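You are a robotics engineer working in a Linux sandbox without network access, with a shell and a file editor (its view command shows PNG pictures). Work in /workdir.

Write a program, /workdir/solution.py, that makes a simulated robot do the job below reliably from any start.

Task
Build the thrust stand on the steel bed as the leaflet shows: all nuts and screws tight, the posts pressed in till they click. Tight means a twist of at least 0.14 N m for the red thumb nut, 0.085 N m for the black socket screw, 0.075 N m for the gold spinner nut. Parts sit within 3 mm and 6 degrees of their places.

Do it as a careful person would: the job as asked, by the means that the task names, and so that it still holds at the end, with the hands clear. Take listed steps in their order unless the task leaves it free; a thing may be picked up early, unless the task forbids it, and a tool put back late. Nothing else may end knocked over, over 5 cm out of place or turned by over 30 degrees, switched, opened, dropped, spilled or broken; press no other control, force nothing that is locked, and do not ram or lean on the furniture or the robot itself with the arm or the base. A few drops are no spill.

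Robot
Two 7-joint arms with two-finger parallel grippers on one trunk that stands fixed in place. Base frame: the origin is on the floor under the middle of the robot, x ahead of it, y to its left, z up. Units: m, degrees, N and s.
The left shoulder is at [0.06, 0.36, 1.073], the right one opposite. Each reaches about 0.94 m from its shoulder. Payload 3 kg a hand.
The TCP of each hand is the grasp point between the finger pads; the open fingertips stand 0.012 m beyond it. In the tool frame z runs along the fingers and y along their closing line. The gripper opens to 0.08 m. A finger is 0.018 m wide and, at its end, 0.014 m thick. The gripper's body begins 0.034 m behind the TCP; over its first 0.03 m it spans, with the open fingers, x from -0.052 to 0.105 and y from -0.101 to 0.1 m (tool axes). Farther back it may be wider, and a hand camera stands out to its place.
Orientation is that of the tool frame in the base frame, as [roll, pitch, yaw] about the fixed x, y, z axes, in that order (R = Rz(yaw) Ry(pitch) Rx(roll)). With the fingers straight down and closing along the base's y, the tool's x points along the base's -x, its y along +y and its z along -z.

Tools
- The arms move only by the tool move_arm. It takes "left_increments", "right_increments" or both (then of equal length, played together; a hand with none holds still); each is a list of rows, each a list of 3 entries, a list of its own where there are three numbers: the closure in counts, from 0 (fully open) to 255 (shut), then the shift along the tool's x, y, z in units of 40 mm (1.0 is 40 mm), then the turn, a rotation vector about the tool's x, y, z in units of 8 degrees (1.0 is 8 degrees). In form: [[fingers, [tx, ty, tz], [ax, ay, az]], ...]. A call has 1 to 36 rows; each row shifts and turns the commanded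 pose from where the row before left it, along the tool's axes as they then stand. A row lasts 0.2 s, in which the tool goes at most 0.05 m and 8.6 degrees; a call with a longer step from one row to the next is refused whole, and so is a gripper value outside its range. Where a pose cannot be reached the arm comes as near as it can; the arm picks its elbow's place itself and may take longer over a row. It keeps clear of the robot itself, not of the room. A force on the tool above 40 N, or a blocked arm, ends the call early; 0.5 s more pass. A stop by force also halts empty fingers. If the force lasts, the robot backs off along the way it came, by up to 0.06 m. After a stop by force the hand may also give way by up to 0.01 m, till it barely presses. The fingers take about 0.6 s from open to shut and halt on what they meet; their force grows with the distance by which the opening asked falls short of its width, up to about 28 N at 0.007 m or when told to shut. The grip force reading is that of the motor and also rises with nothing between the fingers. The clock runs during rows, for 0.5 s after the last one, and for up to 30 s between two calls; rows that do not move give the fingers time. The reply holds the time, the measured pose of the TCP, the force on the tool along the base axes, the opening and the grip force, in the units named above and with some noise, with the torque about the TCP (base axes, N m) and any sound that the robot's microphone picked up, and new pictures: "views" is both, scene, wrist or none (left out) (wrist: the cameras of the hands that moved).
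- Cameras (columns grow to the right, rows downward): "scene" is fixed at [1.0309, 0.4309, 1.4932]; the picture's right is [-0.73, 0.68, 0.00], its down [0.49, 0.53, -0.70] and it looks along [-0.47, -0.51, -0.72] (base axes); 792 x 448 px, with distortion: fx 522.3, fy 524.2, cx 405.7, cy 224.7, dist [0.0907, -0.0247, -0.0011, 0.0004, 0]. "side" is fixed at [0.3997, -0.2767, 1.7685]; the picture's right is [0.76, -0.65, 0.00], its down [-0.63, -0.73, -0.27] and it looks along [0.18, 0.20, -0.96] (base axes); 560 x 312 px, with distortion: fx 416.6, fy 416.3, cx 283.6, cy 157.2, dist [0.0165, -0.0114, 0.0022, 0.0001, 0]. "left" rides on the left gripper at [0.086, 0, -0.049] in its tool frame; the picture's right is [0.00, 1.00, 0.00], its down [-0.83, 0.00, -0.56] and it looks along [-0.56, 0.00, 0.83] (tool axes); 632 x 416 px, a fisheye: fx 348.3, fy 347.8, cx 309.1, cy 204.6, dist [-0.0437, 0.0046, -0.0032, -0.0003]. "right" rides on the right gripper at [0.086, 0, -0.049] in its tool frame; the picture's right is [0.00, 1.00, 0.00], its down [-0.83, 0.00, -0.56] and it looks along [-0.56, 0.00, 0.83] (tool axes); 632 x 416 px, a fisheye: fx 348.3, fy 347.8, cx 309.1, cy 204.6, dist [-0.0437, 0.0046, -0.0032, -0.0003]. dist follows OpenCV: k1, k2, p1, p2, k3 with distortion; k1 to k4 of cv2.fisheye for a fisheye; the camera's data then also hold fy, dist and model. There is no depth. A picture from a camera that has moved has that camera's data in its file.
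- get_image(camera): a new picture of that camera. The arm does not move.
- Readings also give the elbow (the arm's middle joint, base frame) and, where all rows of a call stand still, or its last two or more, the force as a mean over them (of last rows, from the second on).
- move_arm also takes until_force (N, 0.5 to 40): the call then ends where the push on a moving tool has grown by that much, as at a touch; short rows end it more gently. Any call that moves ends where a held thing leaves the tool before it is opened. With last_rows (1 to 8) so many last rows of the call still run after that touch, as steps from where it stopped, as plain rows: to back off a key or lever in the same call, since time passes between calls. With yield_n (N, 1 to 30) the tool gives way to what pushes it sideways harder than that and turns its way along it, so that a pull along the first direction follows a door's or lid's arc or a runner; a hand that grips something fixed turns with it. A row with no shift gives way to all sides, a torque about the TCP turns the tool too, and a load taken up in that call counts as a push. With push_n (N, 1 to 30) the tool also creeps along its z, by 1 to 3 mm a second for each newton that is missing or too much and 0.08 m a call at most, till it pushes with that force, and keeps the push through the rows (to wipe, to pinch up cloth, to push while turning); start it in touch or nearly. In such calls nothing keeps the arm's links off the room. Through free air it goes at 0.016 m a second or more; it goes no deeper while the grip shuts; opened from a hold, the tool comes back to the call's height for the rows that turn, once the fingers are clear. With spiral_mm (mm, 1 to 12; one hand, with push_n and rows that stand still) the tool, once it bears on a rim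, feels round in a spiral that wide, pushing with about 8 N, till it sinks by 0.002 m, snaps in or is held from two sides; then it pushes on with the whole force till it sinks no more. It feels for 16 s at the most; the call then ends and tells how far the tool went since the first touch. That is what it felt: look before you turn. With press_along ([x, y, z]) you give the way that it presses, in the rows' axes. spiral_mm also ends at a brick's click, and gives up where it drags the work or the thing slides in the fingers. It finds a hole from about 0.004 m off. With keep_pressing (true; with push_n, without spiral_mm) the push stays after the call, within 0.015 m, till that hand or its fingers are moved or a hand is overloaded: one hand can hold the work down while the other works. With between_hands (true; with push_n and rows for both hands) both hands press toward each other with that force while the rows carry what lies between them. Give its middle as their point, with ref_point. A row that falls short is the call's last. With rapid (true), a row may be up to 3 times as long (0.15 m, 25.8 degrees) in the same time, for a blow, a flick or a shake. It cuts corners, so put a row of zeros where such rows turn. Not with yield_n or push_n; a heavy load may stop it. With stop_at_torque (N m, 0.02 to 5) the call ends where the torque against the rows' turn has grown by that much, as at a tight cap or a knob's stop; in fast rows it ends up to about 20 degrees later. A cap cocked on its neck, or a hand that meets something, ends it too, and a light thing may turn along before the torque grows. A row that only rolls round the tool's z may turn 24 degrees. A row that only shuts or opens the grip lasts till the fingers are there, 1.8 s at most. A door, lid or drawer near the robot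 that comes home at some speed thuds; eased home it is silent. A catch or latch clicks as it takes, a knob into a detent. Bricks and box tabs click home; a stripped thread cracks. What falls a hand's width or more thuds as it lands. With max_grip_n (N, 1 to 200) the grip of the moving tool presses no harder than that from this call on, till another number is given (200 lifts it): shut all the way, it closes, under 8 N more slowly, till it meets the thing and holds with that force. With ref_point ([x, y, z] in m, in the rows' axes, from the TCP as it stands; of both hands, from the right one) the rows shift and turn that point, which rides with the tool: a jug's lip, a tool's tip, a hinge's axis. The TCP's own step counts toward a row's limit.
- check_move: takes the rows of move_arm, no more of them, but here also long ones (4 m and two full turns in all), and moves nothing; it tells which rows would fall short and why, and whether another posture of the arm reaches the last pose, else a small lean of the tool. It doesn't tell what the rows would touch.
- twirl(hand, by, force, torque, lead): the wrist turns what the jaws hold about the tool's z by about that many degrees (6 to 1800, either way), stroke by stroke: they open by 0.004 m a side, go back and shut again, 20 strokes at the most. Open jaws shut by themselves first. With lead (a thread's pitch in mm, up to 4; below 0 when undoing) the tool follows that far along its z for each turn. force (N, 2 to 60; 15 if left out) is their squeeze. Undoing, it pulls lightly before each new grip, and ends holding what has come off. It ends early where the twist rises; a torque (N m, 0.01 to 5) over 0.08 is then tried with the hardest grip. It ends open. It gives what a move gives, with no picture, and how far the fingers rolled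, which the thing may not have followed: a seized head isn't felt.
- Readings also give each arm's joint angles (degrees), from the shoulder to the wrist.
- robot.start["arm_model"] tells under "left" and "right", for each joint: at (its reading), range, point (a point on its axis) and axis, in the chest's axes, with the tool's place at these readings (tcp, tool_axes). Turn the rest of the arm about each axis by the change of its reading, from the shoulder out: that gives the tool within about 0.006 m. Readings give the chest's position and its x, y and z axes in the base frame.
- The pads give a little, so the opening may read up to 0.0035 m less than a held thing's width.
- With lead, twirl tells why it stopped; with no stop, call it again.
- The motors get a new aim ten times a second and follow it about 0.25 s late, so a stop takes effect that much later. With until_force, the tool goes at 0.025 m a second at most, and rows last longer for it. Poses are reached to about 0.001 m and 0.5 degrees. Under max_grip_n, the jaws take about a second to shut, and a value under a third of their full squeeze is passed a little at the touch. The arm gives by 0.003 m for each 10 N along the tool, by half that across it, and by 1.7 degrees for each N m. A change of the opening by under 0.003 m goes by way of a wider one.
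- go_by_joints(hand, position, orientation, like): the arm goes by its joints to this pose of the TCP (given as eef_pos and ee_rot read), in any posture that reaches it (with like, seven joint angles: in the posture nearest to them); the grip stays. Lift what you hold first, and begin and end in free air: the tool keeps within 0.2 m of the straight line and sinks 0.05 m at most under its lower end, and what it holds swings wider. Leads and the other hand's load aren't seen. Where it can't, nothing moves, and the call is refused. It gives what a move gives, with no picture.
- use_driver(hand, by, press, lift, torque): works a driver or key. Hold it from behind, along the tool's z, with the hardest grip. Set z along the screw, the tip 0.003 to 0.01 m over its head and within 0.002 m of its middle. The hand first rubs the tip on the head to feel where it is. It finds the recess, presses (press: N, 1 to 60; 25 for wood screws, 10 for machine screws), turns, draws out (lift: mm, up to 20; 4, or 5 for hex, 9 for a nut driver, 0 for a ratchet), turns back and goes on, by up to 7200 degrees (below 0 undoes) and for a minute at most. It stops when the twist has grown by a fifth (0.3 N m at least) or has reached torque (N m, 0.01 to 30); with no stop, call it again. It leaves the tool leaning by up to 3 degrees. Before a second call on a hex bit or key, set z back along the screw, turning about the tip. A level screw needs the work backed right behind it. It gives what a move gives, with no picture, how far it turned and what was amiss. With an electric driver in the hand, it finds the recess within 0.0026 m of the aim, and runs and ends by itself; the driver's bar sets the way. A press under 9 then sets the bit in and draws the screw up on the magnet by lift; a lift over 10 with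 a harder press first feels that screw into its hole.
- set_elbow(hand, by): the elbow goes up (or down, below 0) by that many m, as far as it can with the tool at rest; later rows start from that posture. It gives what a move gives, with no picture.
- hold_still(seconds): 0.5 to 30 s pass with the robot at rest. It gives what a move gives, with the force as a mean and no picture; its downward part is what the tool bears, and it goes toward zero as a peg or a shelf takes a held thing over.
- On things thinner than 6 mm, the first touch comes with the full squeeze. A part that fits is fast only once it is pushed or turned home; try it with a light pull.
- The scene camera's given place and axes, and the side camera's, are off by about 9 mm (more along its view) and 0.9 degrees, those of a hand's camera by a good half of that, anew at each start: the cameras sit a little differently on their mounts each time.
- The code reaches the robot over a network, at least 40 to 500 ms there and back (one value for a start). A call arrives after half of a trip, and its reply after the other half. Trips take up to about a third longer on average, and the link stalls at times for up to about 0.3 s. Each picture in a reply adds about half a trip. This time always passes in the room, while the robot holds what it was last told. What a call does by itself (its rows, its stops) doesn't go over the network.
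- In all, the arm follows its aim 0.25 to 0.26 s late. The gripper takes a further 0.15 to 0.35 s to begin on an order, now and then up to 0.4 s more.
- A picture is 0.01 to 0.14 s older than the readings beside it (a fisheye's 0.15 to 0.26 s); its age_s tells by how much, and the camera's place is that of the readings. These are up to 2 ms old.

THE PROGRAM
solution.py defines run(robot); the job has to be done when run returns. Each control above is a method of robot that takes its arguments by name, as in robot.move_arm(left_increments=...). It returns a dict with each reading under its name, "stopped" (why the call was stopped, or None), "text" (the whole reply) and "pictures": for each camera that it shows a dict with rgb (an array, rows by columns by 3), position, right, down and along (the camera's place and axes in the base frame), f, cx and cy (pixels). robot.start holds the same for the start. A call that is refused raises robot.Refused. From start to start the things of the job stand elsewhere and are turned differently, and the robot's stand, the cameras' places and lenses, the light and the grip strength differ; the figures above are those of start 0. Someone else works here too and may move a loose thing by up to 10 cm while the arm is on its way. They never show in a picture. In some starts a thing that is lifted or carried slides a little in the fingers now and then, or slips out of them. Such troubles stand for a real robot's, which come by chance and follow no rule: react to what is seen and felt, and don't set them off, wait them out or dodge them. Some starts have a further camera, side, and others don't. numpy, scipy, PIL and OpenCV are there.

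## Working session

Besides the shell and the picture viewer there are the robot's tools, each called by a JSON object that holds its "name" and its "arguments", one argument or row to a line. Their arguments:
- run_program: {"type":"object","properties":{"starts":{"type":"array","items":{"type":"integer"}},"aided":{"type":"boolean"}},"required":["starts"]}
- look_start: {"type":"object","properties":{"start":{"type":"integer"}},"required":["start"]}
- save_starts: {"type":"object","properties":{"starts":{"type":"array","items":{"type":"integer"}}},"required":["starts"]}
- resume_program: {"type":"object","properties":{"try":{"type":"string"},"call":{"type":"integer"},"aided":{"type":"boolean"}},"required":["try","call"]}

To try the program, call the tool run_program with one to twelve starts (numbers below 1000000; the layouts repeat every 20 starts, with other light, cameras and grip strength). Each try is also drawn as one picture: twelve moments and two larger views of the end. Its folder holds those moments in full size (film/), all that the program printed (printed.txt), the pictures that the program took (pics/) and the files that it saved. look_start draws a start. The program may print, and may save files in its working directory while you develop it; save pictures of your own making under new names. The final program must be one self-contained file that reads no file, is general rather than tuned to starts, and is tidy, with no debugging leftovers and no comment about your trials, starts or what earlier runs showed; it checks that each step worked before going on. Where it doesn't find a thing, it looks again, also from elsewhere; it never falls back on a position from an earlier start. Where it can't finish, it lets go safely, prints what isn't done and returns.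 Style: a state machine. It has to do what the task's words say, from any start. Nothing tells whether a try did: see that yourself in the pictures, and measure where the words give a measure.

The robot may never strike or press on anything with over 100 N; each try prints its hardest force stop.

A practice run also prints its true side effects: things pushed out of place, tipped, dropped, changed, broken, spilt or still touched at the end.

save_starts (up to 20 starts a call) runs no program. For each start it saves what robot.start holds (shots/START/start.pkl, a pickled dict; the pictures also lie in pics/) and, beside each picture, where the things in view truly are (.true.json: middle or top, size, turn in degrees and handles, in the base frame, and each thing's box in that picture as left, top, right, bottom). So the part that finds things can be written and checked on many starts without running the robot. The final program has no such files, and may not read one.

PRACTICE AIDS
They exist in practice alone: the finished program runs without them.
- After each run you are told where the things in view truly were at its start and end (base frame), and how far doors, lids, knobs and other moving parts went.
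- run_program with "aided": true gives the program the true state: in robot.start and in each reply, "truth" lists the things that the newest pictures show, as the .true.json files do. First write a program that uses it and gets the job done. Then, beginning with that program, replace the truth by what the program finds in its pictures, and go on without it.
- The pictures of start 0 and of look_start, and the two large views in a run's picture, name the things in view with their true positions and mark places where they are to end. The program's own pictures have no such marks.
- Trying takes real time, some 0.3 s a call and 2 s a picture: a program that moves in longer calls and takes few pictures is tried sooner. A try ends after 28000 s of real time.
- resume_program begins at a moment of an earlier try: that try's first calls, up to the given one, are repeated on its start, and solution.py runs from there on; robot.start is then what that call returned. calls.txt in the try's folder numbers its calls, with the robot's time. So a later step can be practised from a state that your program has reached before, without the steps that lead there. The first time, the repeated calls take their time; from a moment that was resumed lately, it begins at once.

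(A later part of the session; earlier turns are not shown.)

View /workdir/v/scenes0.png

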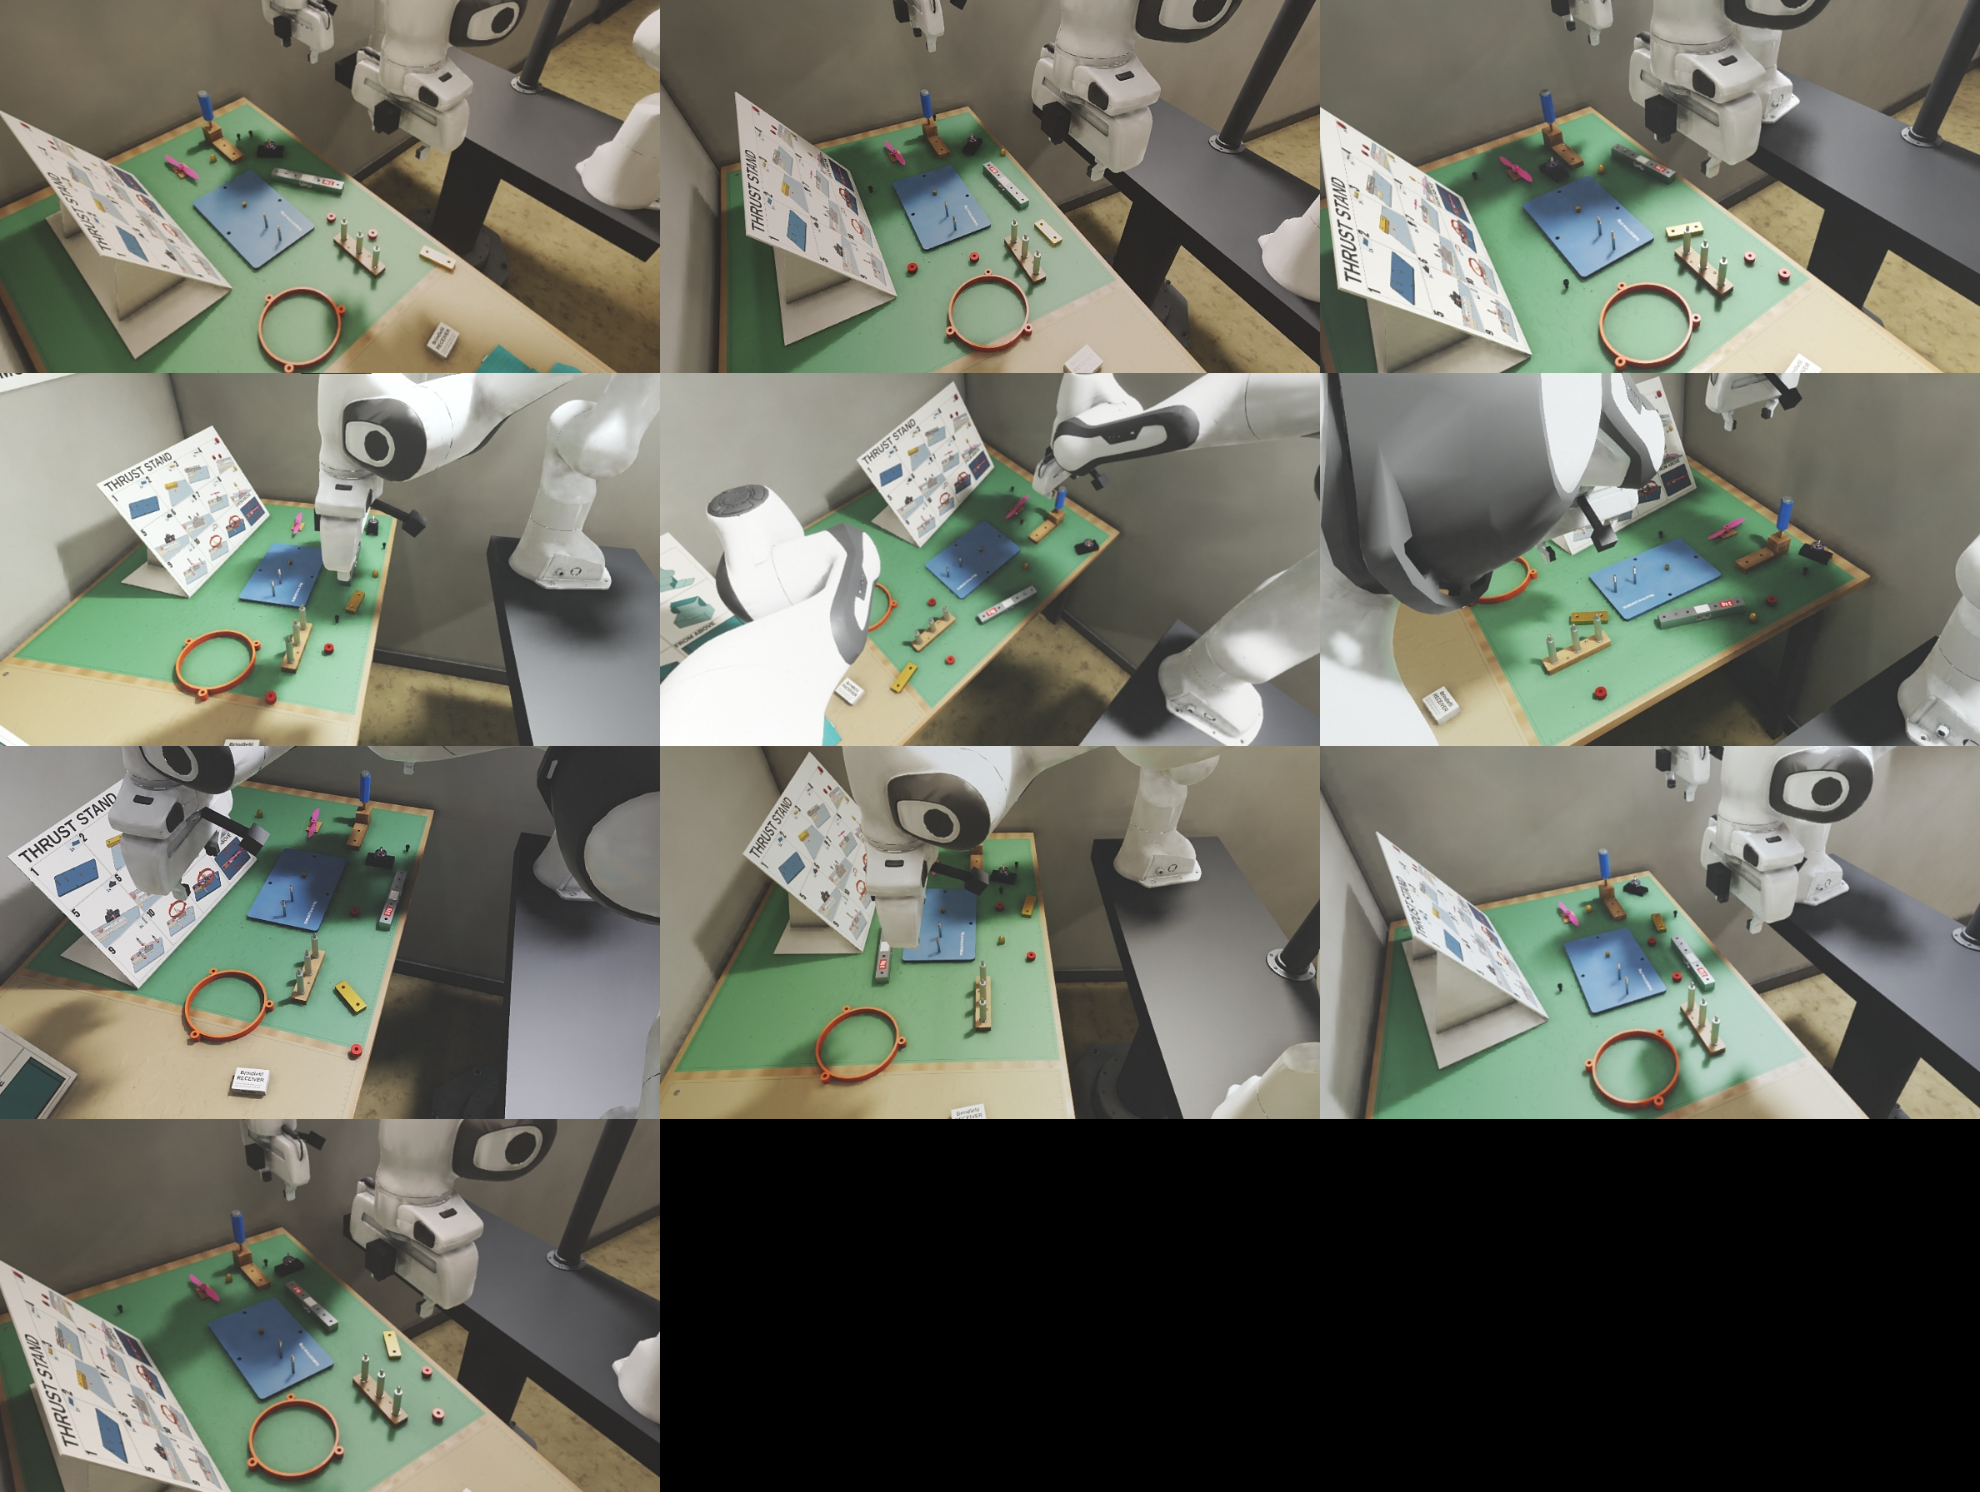

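```bash
cd /workdir; python3 -c "
import json,pickle,glob
for i in range(20):
    seen=set()
    for f in glob.glob(f'shots/{i}/pics/*.true.json'):
        for t in json.load(open(f))['things']:
            if 'leaflet' in t['name'] and t['name'] not in seen: print(i,t); seen.add(t['name'])
names=set()
for f in glob.glob(f'shots/*/pics/*.true.json'):
    for t in json.load(open(f))['things']: names.add(t['name'])
print(names)
for i in range(20):
    s=pickle.load(open(f'shots/{i}/start.pkl','rb'))
    print(i,[(c,round(p['f'],1),p['cx'],p['cy'],p['rgb'].shape[:2]) for c,p in s['pictures'].items()])
"
```

```text
11 {'name': 'leaflet', 'centre': [0.791, -0.228, 0.873], 'size': [0.42, 0.193, 0.265], 'yaw': -94.0, 'tilt': 0, 'foot_top_z': [0.74, 1.005], 'box': [212, 0, 356, 76]}
13 {'name': 'leaflet', 'centre': [0.853, -0.173, 0.873], 'size': [0.42, 0.193, 0.265], 'yaw': -92.0, 'tilt': 0, 'foot_top_z': [0.74, 1.005], 'box': [156, -2, 296, 114]}
17 {'name': 'leaflet', 'centre': [0.895, -0.178, 0.873], 'size': [0.42, 0.193, 0.265], 'yaw': -87.0, 'tilt': 0, 'foot_top_z': [0.74, 1.005], 'box': [300, -1, 479, 125]}
{'blue hex driver', 'black socket screw', 'teal mailer right inner wall', 'boxed receiver', 'guard post', 'brass spacer block', 'red thumb nut', 'leaflet', 'load cell', 'guard ring', 'gold spinner nut', 'steel bed', 'mounted motor', 'pink propeller'}
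0 [('scene', 522.3, 405.7, 224.7, (448, 792)), ('right', 348.3, 309.1, 204.6, (416, 632)), ('left', 348.3, 309.1, 204.6, (416, 632)), ('side', 416.6, 283.6, 157.2, (312, 560))]
1 [('scene', 462.7, 405.7, 224.7, (448, 792)), ('right', 348.3, 309.1, 204.6, (416, 632)), ('left', 348.3, 309.1, 204.6, (416, 632)), ('side', 322.4, 283.6, 157.2, (312, 560))]
2 [('scene', 556.2, 405.7, 224.7, (448, 792)), ('right', 348.3, 309.1, 204.6, (416, 632)), ('left', 348.3, 309.1, 204.6, (416, 632)), ('side', 325.6, 283.6, 157.2, (312, 560))]
3 [('scene', 478.4, 405.7, 224.7, (448, 792)), ('right', 348.3, 309.1, 204.6, (416, 632)), ('left', 348.3, 309.1, 204.6, (416, 632)), ('side', 318.8, 283.6, 157.2, (312, 560))]
4 [('scene', 456.8, 405.7, 224.7, (448, 792)), ('right', 348.3, 309.1, 204.6, (416, 632)), ('left', 348.3, 309.1, 204.6, (416, 632)), ('side', 292.6, 283.6, 157.2, (312, 560))]
5 [('scene', 585.6, 405.7, 224.7, (448, 792)), ('right', 348.3, 309.1, 204.6, (416, 632)), ('left', 348.3, 309.1, 204.6, (416, 632)), ('side', 406.4, 283.6, 157.2, (312, 560))]
6 [('scene', 585.6, 405.7, 224.7, (448, 792)), ('right', 348.3, 309.1, 204.6, (416, 632)), ('left', 348.3, 309.1, 204.6, (416, 632)), ('side', 396.9, 283.6, 157.2, (312, 560))]
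7 [('scene', 523.8, 405.7, 224.7, (448, 792)), ('right', 348.3, 309.1, 204.6, (416, 632)), ('left', 348.3, 309.1, 204.6, (416, 632)), ('side', 321.1, 283.6, 157.2, (312, 560))]
8 [('scene', 506.9, 405.7, 224.7, (448, 792)), ('right', 348.3, 309.1, 204.6, (416, 632)), ('left', 348.3, 309.1, 204.6, (416, 632)), ('side', 336.3, 283.6, 157.2, (312, 560))]
9 [('scene', 573.7, 405.7, 224.7, (448, 792)), ('right', 348.3, 309.1, 204.6, (416, 632)), ('left', 348.3, 309.1, 204.6, (416, 632)), ('side', 390.0, 283.6, 157.2, (312, 560))]
10 [('scene', 475.0, 405.7, 224.7, (448, 792)), ('right', 348.3, 309.1, 204.6, (416, 632)), ('left', 348.3, 309.1, 204.6, (416, 632)), ('side', 305.7, 283.6, 157.2, (312, 560))]
11 [('scene', 484.4, 405.7, 224.7, (448, 792)), ('right', 348.3, 309.1, 204.6, (416, 632)), ('left', 348.3, 309.1, 204.6, (416, 632)), ('side', 345.3, 283.6, 157.2, (312, 560))]
12 [('scene', 467.7, 405.7, 224.7, (448, 792)), ('right', 348.3, 309.1, 204.6, (416, 632)), ('left', 348.3, 309.1, 204.6, (416, 632)), ('side', 366.0, 283.6, 157.2, (312, 560))]
13 [('scene', 479.1, 405.7, 224.7, (448, 792)), ('right', 348.3, 309.1, 204.6, (416, 632)), ('left', 348.3, 309.1, 204.6, (416, 632)), ('side', 271.4, 283.6, 157.2, (312, 560))]
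14 [('scene', 585.6, 405.7, 224.7, (448, 792)), ('right', 348.3, 309.1, 204.6, (416, 632)), ('left', 348.3, 309.1, 204.6, (416, 632)), ('side', 416.6, 283.6, 157.2, (312, 560))]
15 [('scene', 585.6, 405.7, 224.7, (448, 792)), ('right', 348.3, 309.1, 204.6, (416, 632)), ('left', 348.3, 309.1, 204.6, (416, 632)), ('side', 365.4, 283.6, 157.2, (312, 560))]
16 [('scene', 585.6, 405.7, 224.7, (448, 792)), ('right', 348.3, 309.1, 204.6, (416, 632)), ('left', 348.3, 309.1, 204.6, (416, 632)), ('side', 416.6, 283.6, 157.2, (312, 560))]
17 [('scene', 470.3, 405.7, 224.7, (448, 792)), ('right', 348.3, 309.1, 204.6, (416, 632)), ('left', 348.3, 309.1, 204.6, (416, 632)), ('side', 338.2, 283.6, 157.2, (312, 560))]
18 [('scene', 436.1, 405.7, 224.7, (448, 792)), ('right', 348.3, 309.1, 204.6, (416, 632)), ('left', 348.3, 309.1, 204.6, (416, 632)), ('side', 416.6, 283.6, 157.2, (312, 560))]
19 [('scene', 421.5, 405.7, 224.7, (448, 792)), ('right', 348.3, 309.1, 204.6, (416, 632)), ('left', 348.3, 309.1, 204.6, (416, 632)), ('side', 416.6, 283.6, 157.2, (312, 560))]
```

```bash
cd /workdir; python3 -c "
import cv2
a=cv2.imread('shots/3/pics/000_scene.png')[40:290,100:340]
b=cv2.imread('shots/0/pics/000_side.png')[0:200,350:560]
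import numpy as np
a=cv2.resize(a,(960,1000),interpolation=cv2.INTER_CUBIC); b=cv2.resize(b,(1050,1000),interpolation=cv2.INTER_CUBIC)
cv2.imwrite('v/a.png',np.hstack([a,b]))"
```

```text
(no output)
```

View /workdir/v/a.png

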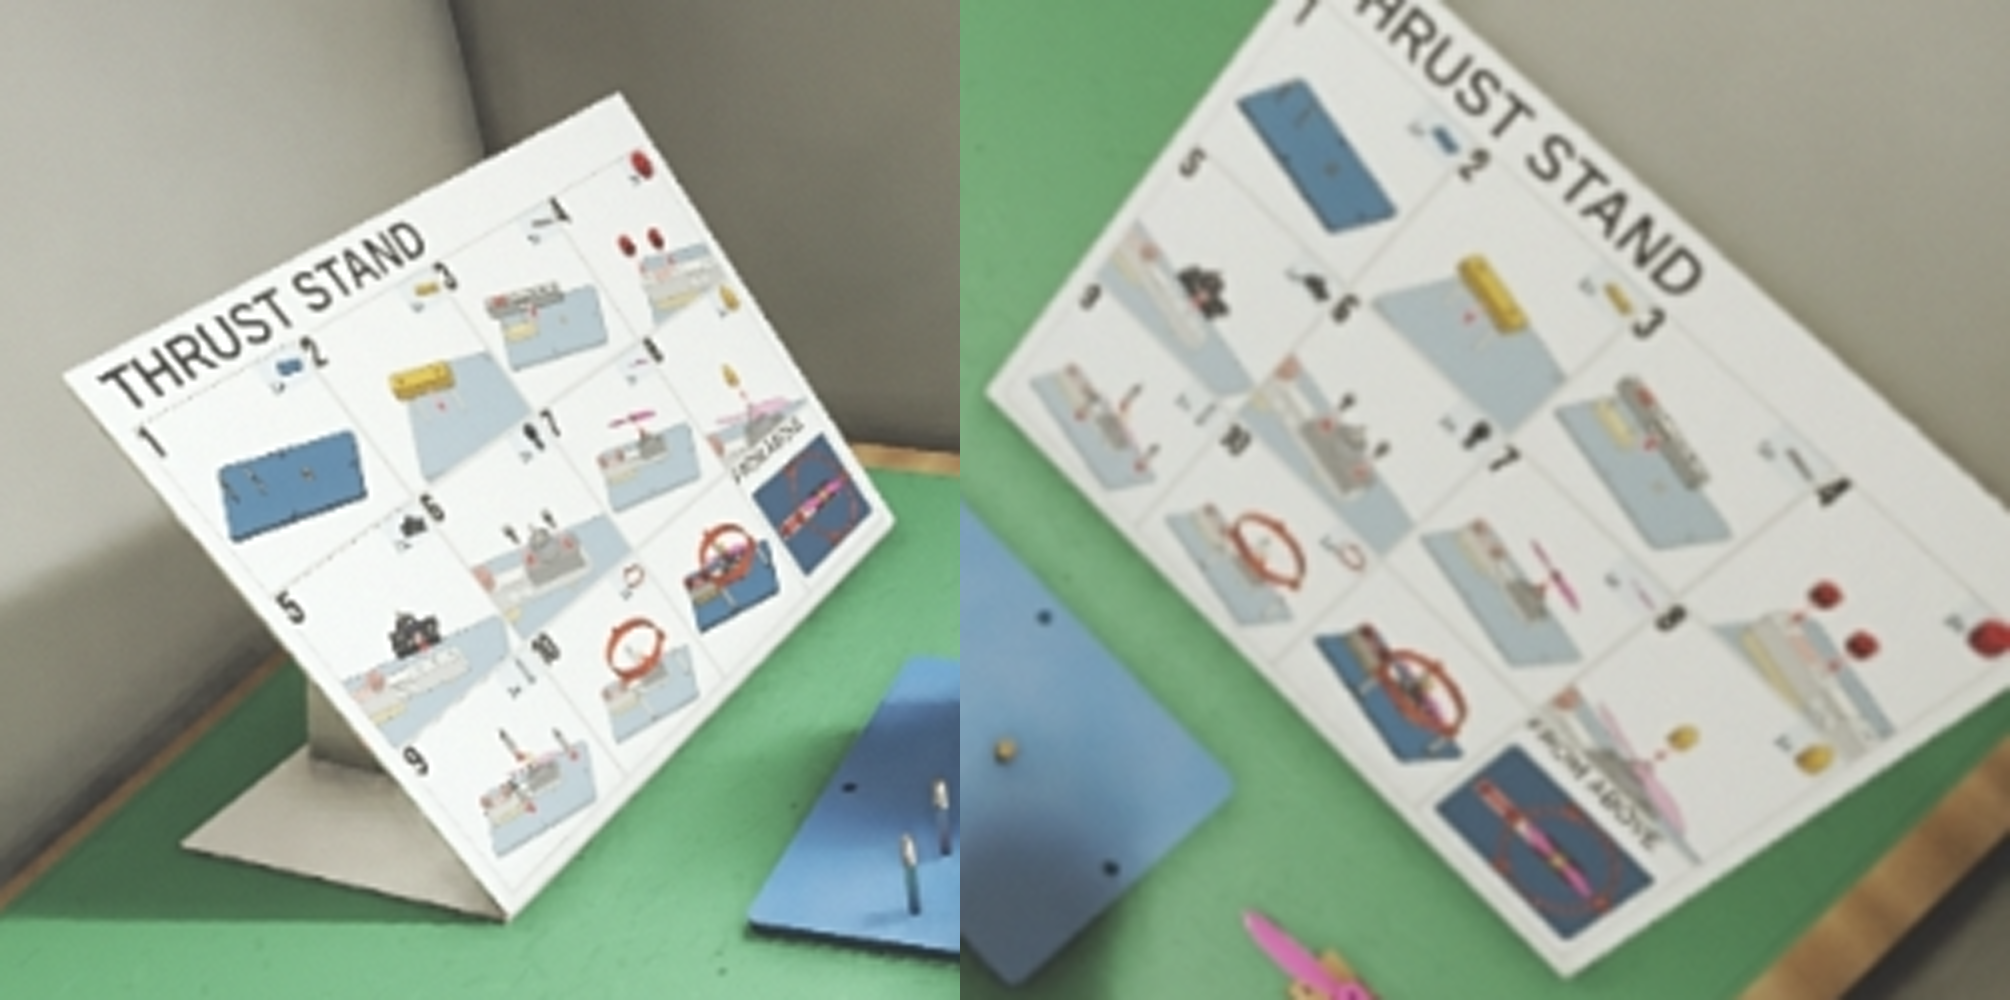

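```bash
mkdir -p /workdir/dev; cd /workdir/dev; cat > base.py <<'EOF'
import math, time, os, pickle
import numpy as np, cv2
from scipy.spatial.transform import Rotation as Rot

def down(yaw=0.0):
    return Rot.from_euler('xyz',[180,0,180+yaw],degrees=True).as_matrix()

class Arm:
    def __init__(s, robot, name):
        s.r=robot; s.n=name; s.grip=0; s.take(robot.start)
    def take(s, rep):
        s.rep=rep
        s.p=np.array(rep[s.n+'_eef_pos'],float)
        s.R=Rot.from_euler('xyz',rep[s.n+'_ee_rot'],degrees=True).as_matrix()
        s.f=np.array(rep[s.n+'_contact_force'],float)
        s.w=rep[s.n+'_gripper_width']
        return rep
    def rows(s,p,R,step=0.04,ang=8.0,p0=None,R0=None,n=None):
        p0=s.p if p0 is None else p0; R0=s.R if R0 is None else R0
        rv=Rot.from_matrix(R0.T@R).as_rotvec()
        d=np.array(p)-p0
        if n is None: n=max(1,math.ceil(np.linalg.norm(d)/step),math.ceil(np.degrees(np.linalg.norm(rv))/ang))
        out=[]
        for i in range(n):
            Ri=R0@Rot.from_rotvec(rv*i/n).as_matrix()
            out.append([s.grip,(Ri.T@d/n/0.04).tolist(),(np.degrees(rv)/n/8).tolist()])
        return out
    def call(s,rows,**k):
        return s.take(s.r.move_arm(**{s.n+'_increments':rows},**k))
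    def go(s,p,R=None,step=0.04,ang=8.0,**k):
        R=s.R if R is None else R
        rows=s.rows(p,R,step,ang)
        while len(rows)>36:
            s.call(rows[:36]); rows=rows[36:]
        return s.call(rows,**k)
    def still(s,n=1,**k):
        return s.call([[s.grip,[0,0,0],[0,0,0]]]*n,**k)
    def pic(s):
        rep=s.r.get_image(camera=s.n)
        return rep['pictures'][s.n]
EOF
cat > e1.py <<'EOF'
def run(robot):
    print(os.getcwd(), os.listdir('.'), os.path.exists('/workdir/dev'))
    A=Arm(robot,'right'); L=Arm(robot,'left')
    L.go([0.45,0.35,1.08],down())
    R=Rot.from_euler('y',-20,degrees=True).as_matrix()@down()
    n=np.array([-0.808,0,0.589]); up=np.array([0.589,0,0.808]); yw=Rot.from_euler('z',-4,degrees=True).as_matrix()
    c=np.array([0.791,-0.228,0.873])
    A.take(L.rep)
    for v,us in ((0.085,(-0.15,-0.05,0.05,0.15)),(-0.005,(0.15,0.05,-0.05,-0.15)),(-0.095,(-0.15,-0.05,0.05,0.15))):
        for u in us:
            cam=c+yw@(up*v+np.array([0,u,0])+n*0.135)
            p=cam-(yw@R)@np.array([0.086,0,-0.049])
            t=time.time()
            r=A.go(p,yw@R)
            r2=robot.get_image(camera='right')
            print(p.round(4),A.p,r['stopped'],r['clock'],r2['clock'] if 'clock' in r2 else None,time.time()-t)
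    print(r['text']); print(r2['text']); print(r2.keys())
EOF
cat base.py e1.py > ../solution.py
```

```text
(no output)
```

{"name": "run_program", "arguments": {
  "starts": [11],
  "aided": true
}}

```text
start 11: the program ran to its end; ended at 21 s after 25 calls; force stops 0; side effects: none; picture: runs/002_start11/film.png
truly, at the start (base frame, m): brass spacer block middle [0.396, -0.057, 0.746], turned -111.0 degrees; load cell middle [0.33, -0.17, 0.753], turned 81.0 degrees; mounted motor middle [0.342, -0.37, 0.764], turned -121.0 degrees; pink propeller middle [0.578, -0.377, 0.757], turned -78.0 degrees; guard ring middle [0.573, 0.118, 0.748], turned 16.0 degrees; red thumb nut middle [0.423, -0.182, 0.747], turned -84.0 degrees; red thumb nut middle [0.381, 0.057, 0.747], turned 19.0 degrees; black socket screw middle [0.515, -0.422, 0.749], turned -112.0 degrees; black socket screw middle [0.409, -0.34, 0.749], turned 85.0 degrees; guard post middle [0.44, 0.135, 0.784], turned -90.0 degrees; guard post middle [0.44, 0.09, 0.784], turned -90.0 degrees; guard post middle [0.44, 0.045, 0.784], turned -90.0 degrees; gold spinner nut middle [0.63, -0.32, 0.751], turned 87.0 degrees; blue hex driver middle [0.458, -0.427, 0.815], turned -90.0 degrees; leaflet middle [0.791, -0.228, 0.873], turned -94.0 degrees; steel bed middle [0.538, -0.145, 0.768], turned -90.0 degrees
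truly, at the end (base frame, m): brass spacer block middle [0.396, -0.057, 0.746], turned -111.0 degrees; load cell middle [0.33, -0.17, 0.753], turned 81.0 degrees; mounted motor middle [0.342, -0.37, 0.764], turned -121.0 degrees; pink propeller middle [0.578, -0.377, 0.757], turned -78.0 degrees; guard ring middle [0.573, 0.118, 0.748], turned 16.0 degrees; red thumb nut middle [0.423, -0.182, 0.747], turned -84.0 degrees; red thumb nut middle [0.381, 0.057, 0.747], turned 19.0 degrees; black socket screw middle [0.515, -0.422, 0.749], turned -112.0 degrees; guard post middle [0.44, 0.135, 0.784], turned -90.0 degrees; guard post middle [0.44, 0.09, 0.784], turned -90.0 degrees; guard post middle [0.44, 0.045, 0.784], turned -90.0 degrees; gold spinner nut middle [0.63, -0.32, 0.751], turned 87.0 degrees; leaflet middle [0.795, -0.229, 0.873], turned -93.0 degrees; steel bed middle [0.538, -0.145, 0.768], turned -90.0 degrees; boxed receiver middle [0.463, 0.32, 0.748], turned -170.0 degrees; teal mailer right inner wall middle [0.431, 0.415, 0.741], turned to -0.0 degrees (shut 90.0, open 0.0)
truly, parts that move: teal mailer right inner wall turns from 90 (shut) to 0 (open) degrees: -0 at the start, -0 to -0 on the way, -0 at the end
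/workdir/runs/002_start11 ['.link', 'solution.py', 'printed.txt', 'pics'] True
[ 0.819  -0.3803  1.0046] [ 0.8218 -0.3804  1.0055] None 4.2 None 2.9052352905273438
[ 0.826  -0.2806  1.0046] [ 0.8236 -0.2811  1.0029] None 5.5 None 2.372455358505249
[ 0.833  -0.1808  1.0046] [ 0.8325 -0.1803  1.0058] None 6.8 None 2.0729856491088867
[ 0.8399 -0.0811  1.0046] [ 0.8375 -0.0808  1.0059] None 9.0 None 2.399458169937134
[ 0.787  -0.0774  0.9318] [ 0.7891 -0.0786  0.9323] None 10.3 None 1.9497344493865967
[ 0.7801 -0.1771  0.9318] [ 0.7787 -0.1768  0.9314] None 11.6 None 2.58988356590271
[ 0.7731 -0.2769  0.9318] [ 0.7744 -0.2749  0.9311] None 13.7 None 2.404407024383545
[ 0.7661 -0.3766  0.9318] [ 0.7658 -0.376   0.9301] None 15.2 None 2.1081299781799316
[ 0.7132 -0.3729  0.8591] [ 0.7148 -0.3735  0.8595] None 17.2 None 3.061685562133789
[ 0.7202 -0.2732  0.8591] [ 0.7182 -0.273   0.8611] None 18.5 None 2.2419614791870117
[ 0.7272 -0.1734  0.8591] [ 0.7277 -0.1737  0.8593] None 19.8 None 2.1582865715026855
[ 0.7342 -0.0737  0.8591] [ 0.7338 -0.0759  0.8589] None 21.1 None 2.0674993991851807
clock: 21.1
left_eef_pos: [0.4481, 0.3509, 1.0789]
left_ee_rot: [180.0, 0.0, 180.0]
left_contact_force: [-0.5, 0.1, 1.1]
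left_moment: [0.0, 0.0, 0.0]
left_gripper_width: 0.0799
left_finger_force: 0.1
left_joint angles: [7.8, -28.7, -6.0, 146.0, -3.2, 62.6, 4.0]
left_elbow: [-0.0177, 0.3794, 1.3901]
right_eef_pos: [0.7338, -0.0759, 0.8589]
right_ee_rot: [179.9, 20.3, 175.7]
right_contact_force: [0.4, -0.4, 0.5]
right_moment: [0.01, 0.02, -0.01]
right_gripper_width: 0.08
right_finger_force: 0.1
right_joint angles: [32.7, 40.9, -10.2, 97.9, -8.2, 24.2, 37.2]
right_elbow: [0.2919, -0.2291, 1.2593]
right joints allow a turn about the tool's z of: [120.0, -270.0]
chest position: [-0.0002, -0.0003, 1.0731]
chest axes: [[1.0, 0.0001, 0.0001], [-0.0001, 1.0, 0.0002], [-0.0001, -0.0002, 1.0]]
taken
dict_keys(['stopped', 'text', 'taken', 'truth', 'pictures'])
```

```bash
cd /workdir; ls runs/002_start11 runs/002_start11/pics | head -60; python3 -c "
import cv2,numpy as np,glob
fs=sorted(f for f in glob.glob('runs/002_start11/pics/*_right.png'))[1:]
print(fs)
ims=[cv2.rotate(cv2.imread(f),cv2.ROTATE_180) for f in fs]
top=ims[3::-1]; mid=ims[4:8]; bot=ims[11:7:-1]
for k,r in enumerate((top,mid,bot)):
    r=[cv2.resize(i,None,fx=1.55,fy=1.55,interpolation=cv2.INTER_CUBIC) for i in r]
    cv2.imwrite(f'v/l{k}.png',np.vstack([np.hstack(r[:2]),np.hstack(r[2:])]))
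"
```

```text
runs/002_start11:
calls.txt
film
film.png
pics
printed.txt
solution.py

runs/002_start11/pics:
000_left.json
000_left.png
000_right.json
000_right.png
000_scene.json
000_scene.png
000_side.json
000_side.png
003_right.json
003_right.png
006_right.json
006_right.png
008_right.json
008_right.png
010_right.json
010_right.png
012_right.json
012_right.png
015_right.json
015_right.png
017_right.json
017_right.png
019_right.json
019_right.png
022_right.json
022_right.png
024_right.json
024_right.png
026_right.json
026_right.png
028_right.json
028_right.png
['runs/002_start11/pics/003_right.png', 'runs/002_start11/pics/006_right.png', 'runs/002_start11/pics/008_right.png', 'runs/002_start11/pics/010_right.png', 'runs/002_start11/pics/012_right.png', 'runs/002_start11/pics/015_right.png', 'runs/002_start11/pics/017_right.png', 'runs/002_start11/pics/019_right.png', 'runs/002_start11/pics/022_right.png', 'runs/002_start11/pics/024_right.png', 'runs/002_start11/pics/026_right.png', 'runs/002_start11/pics/028_right.png']
```

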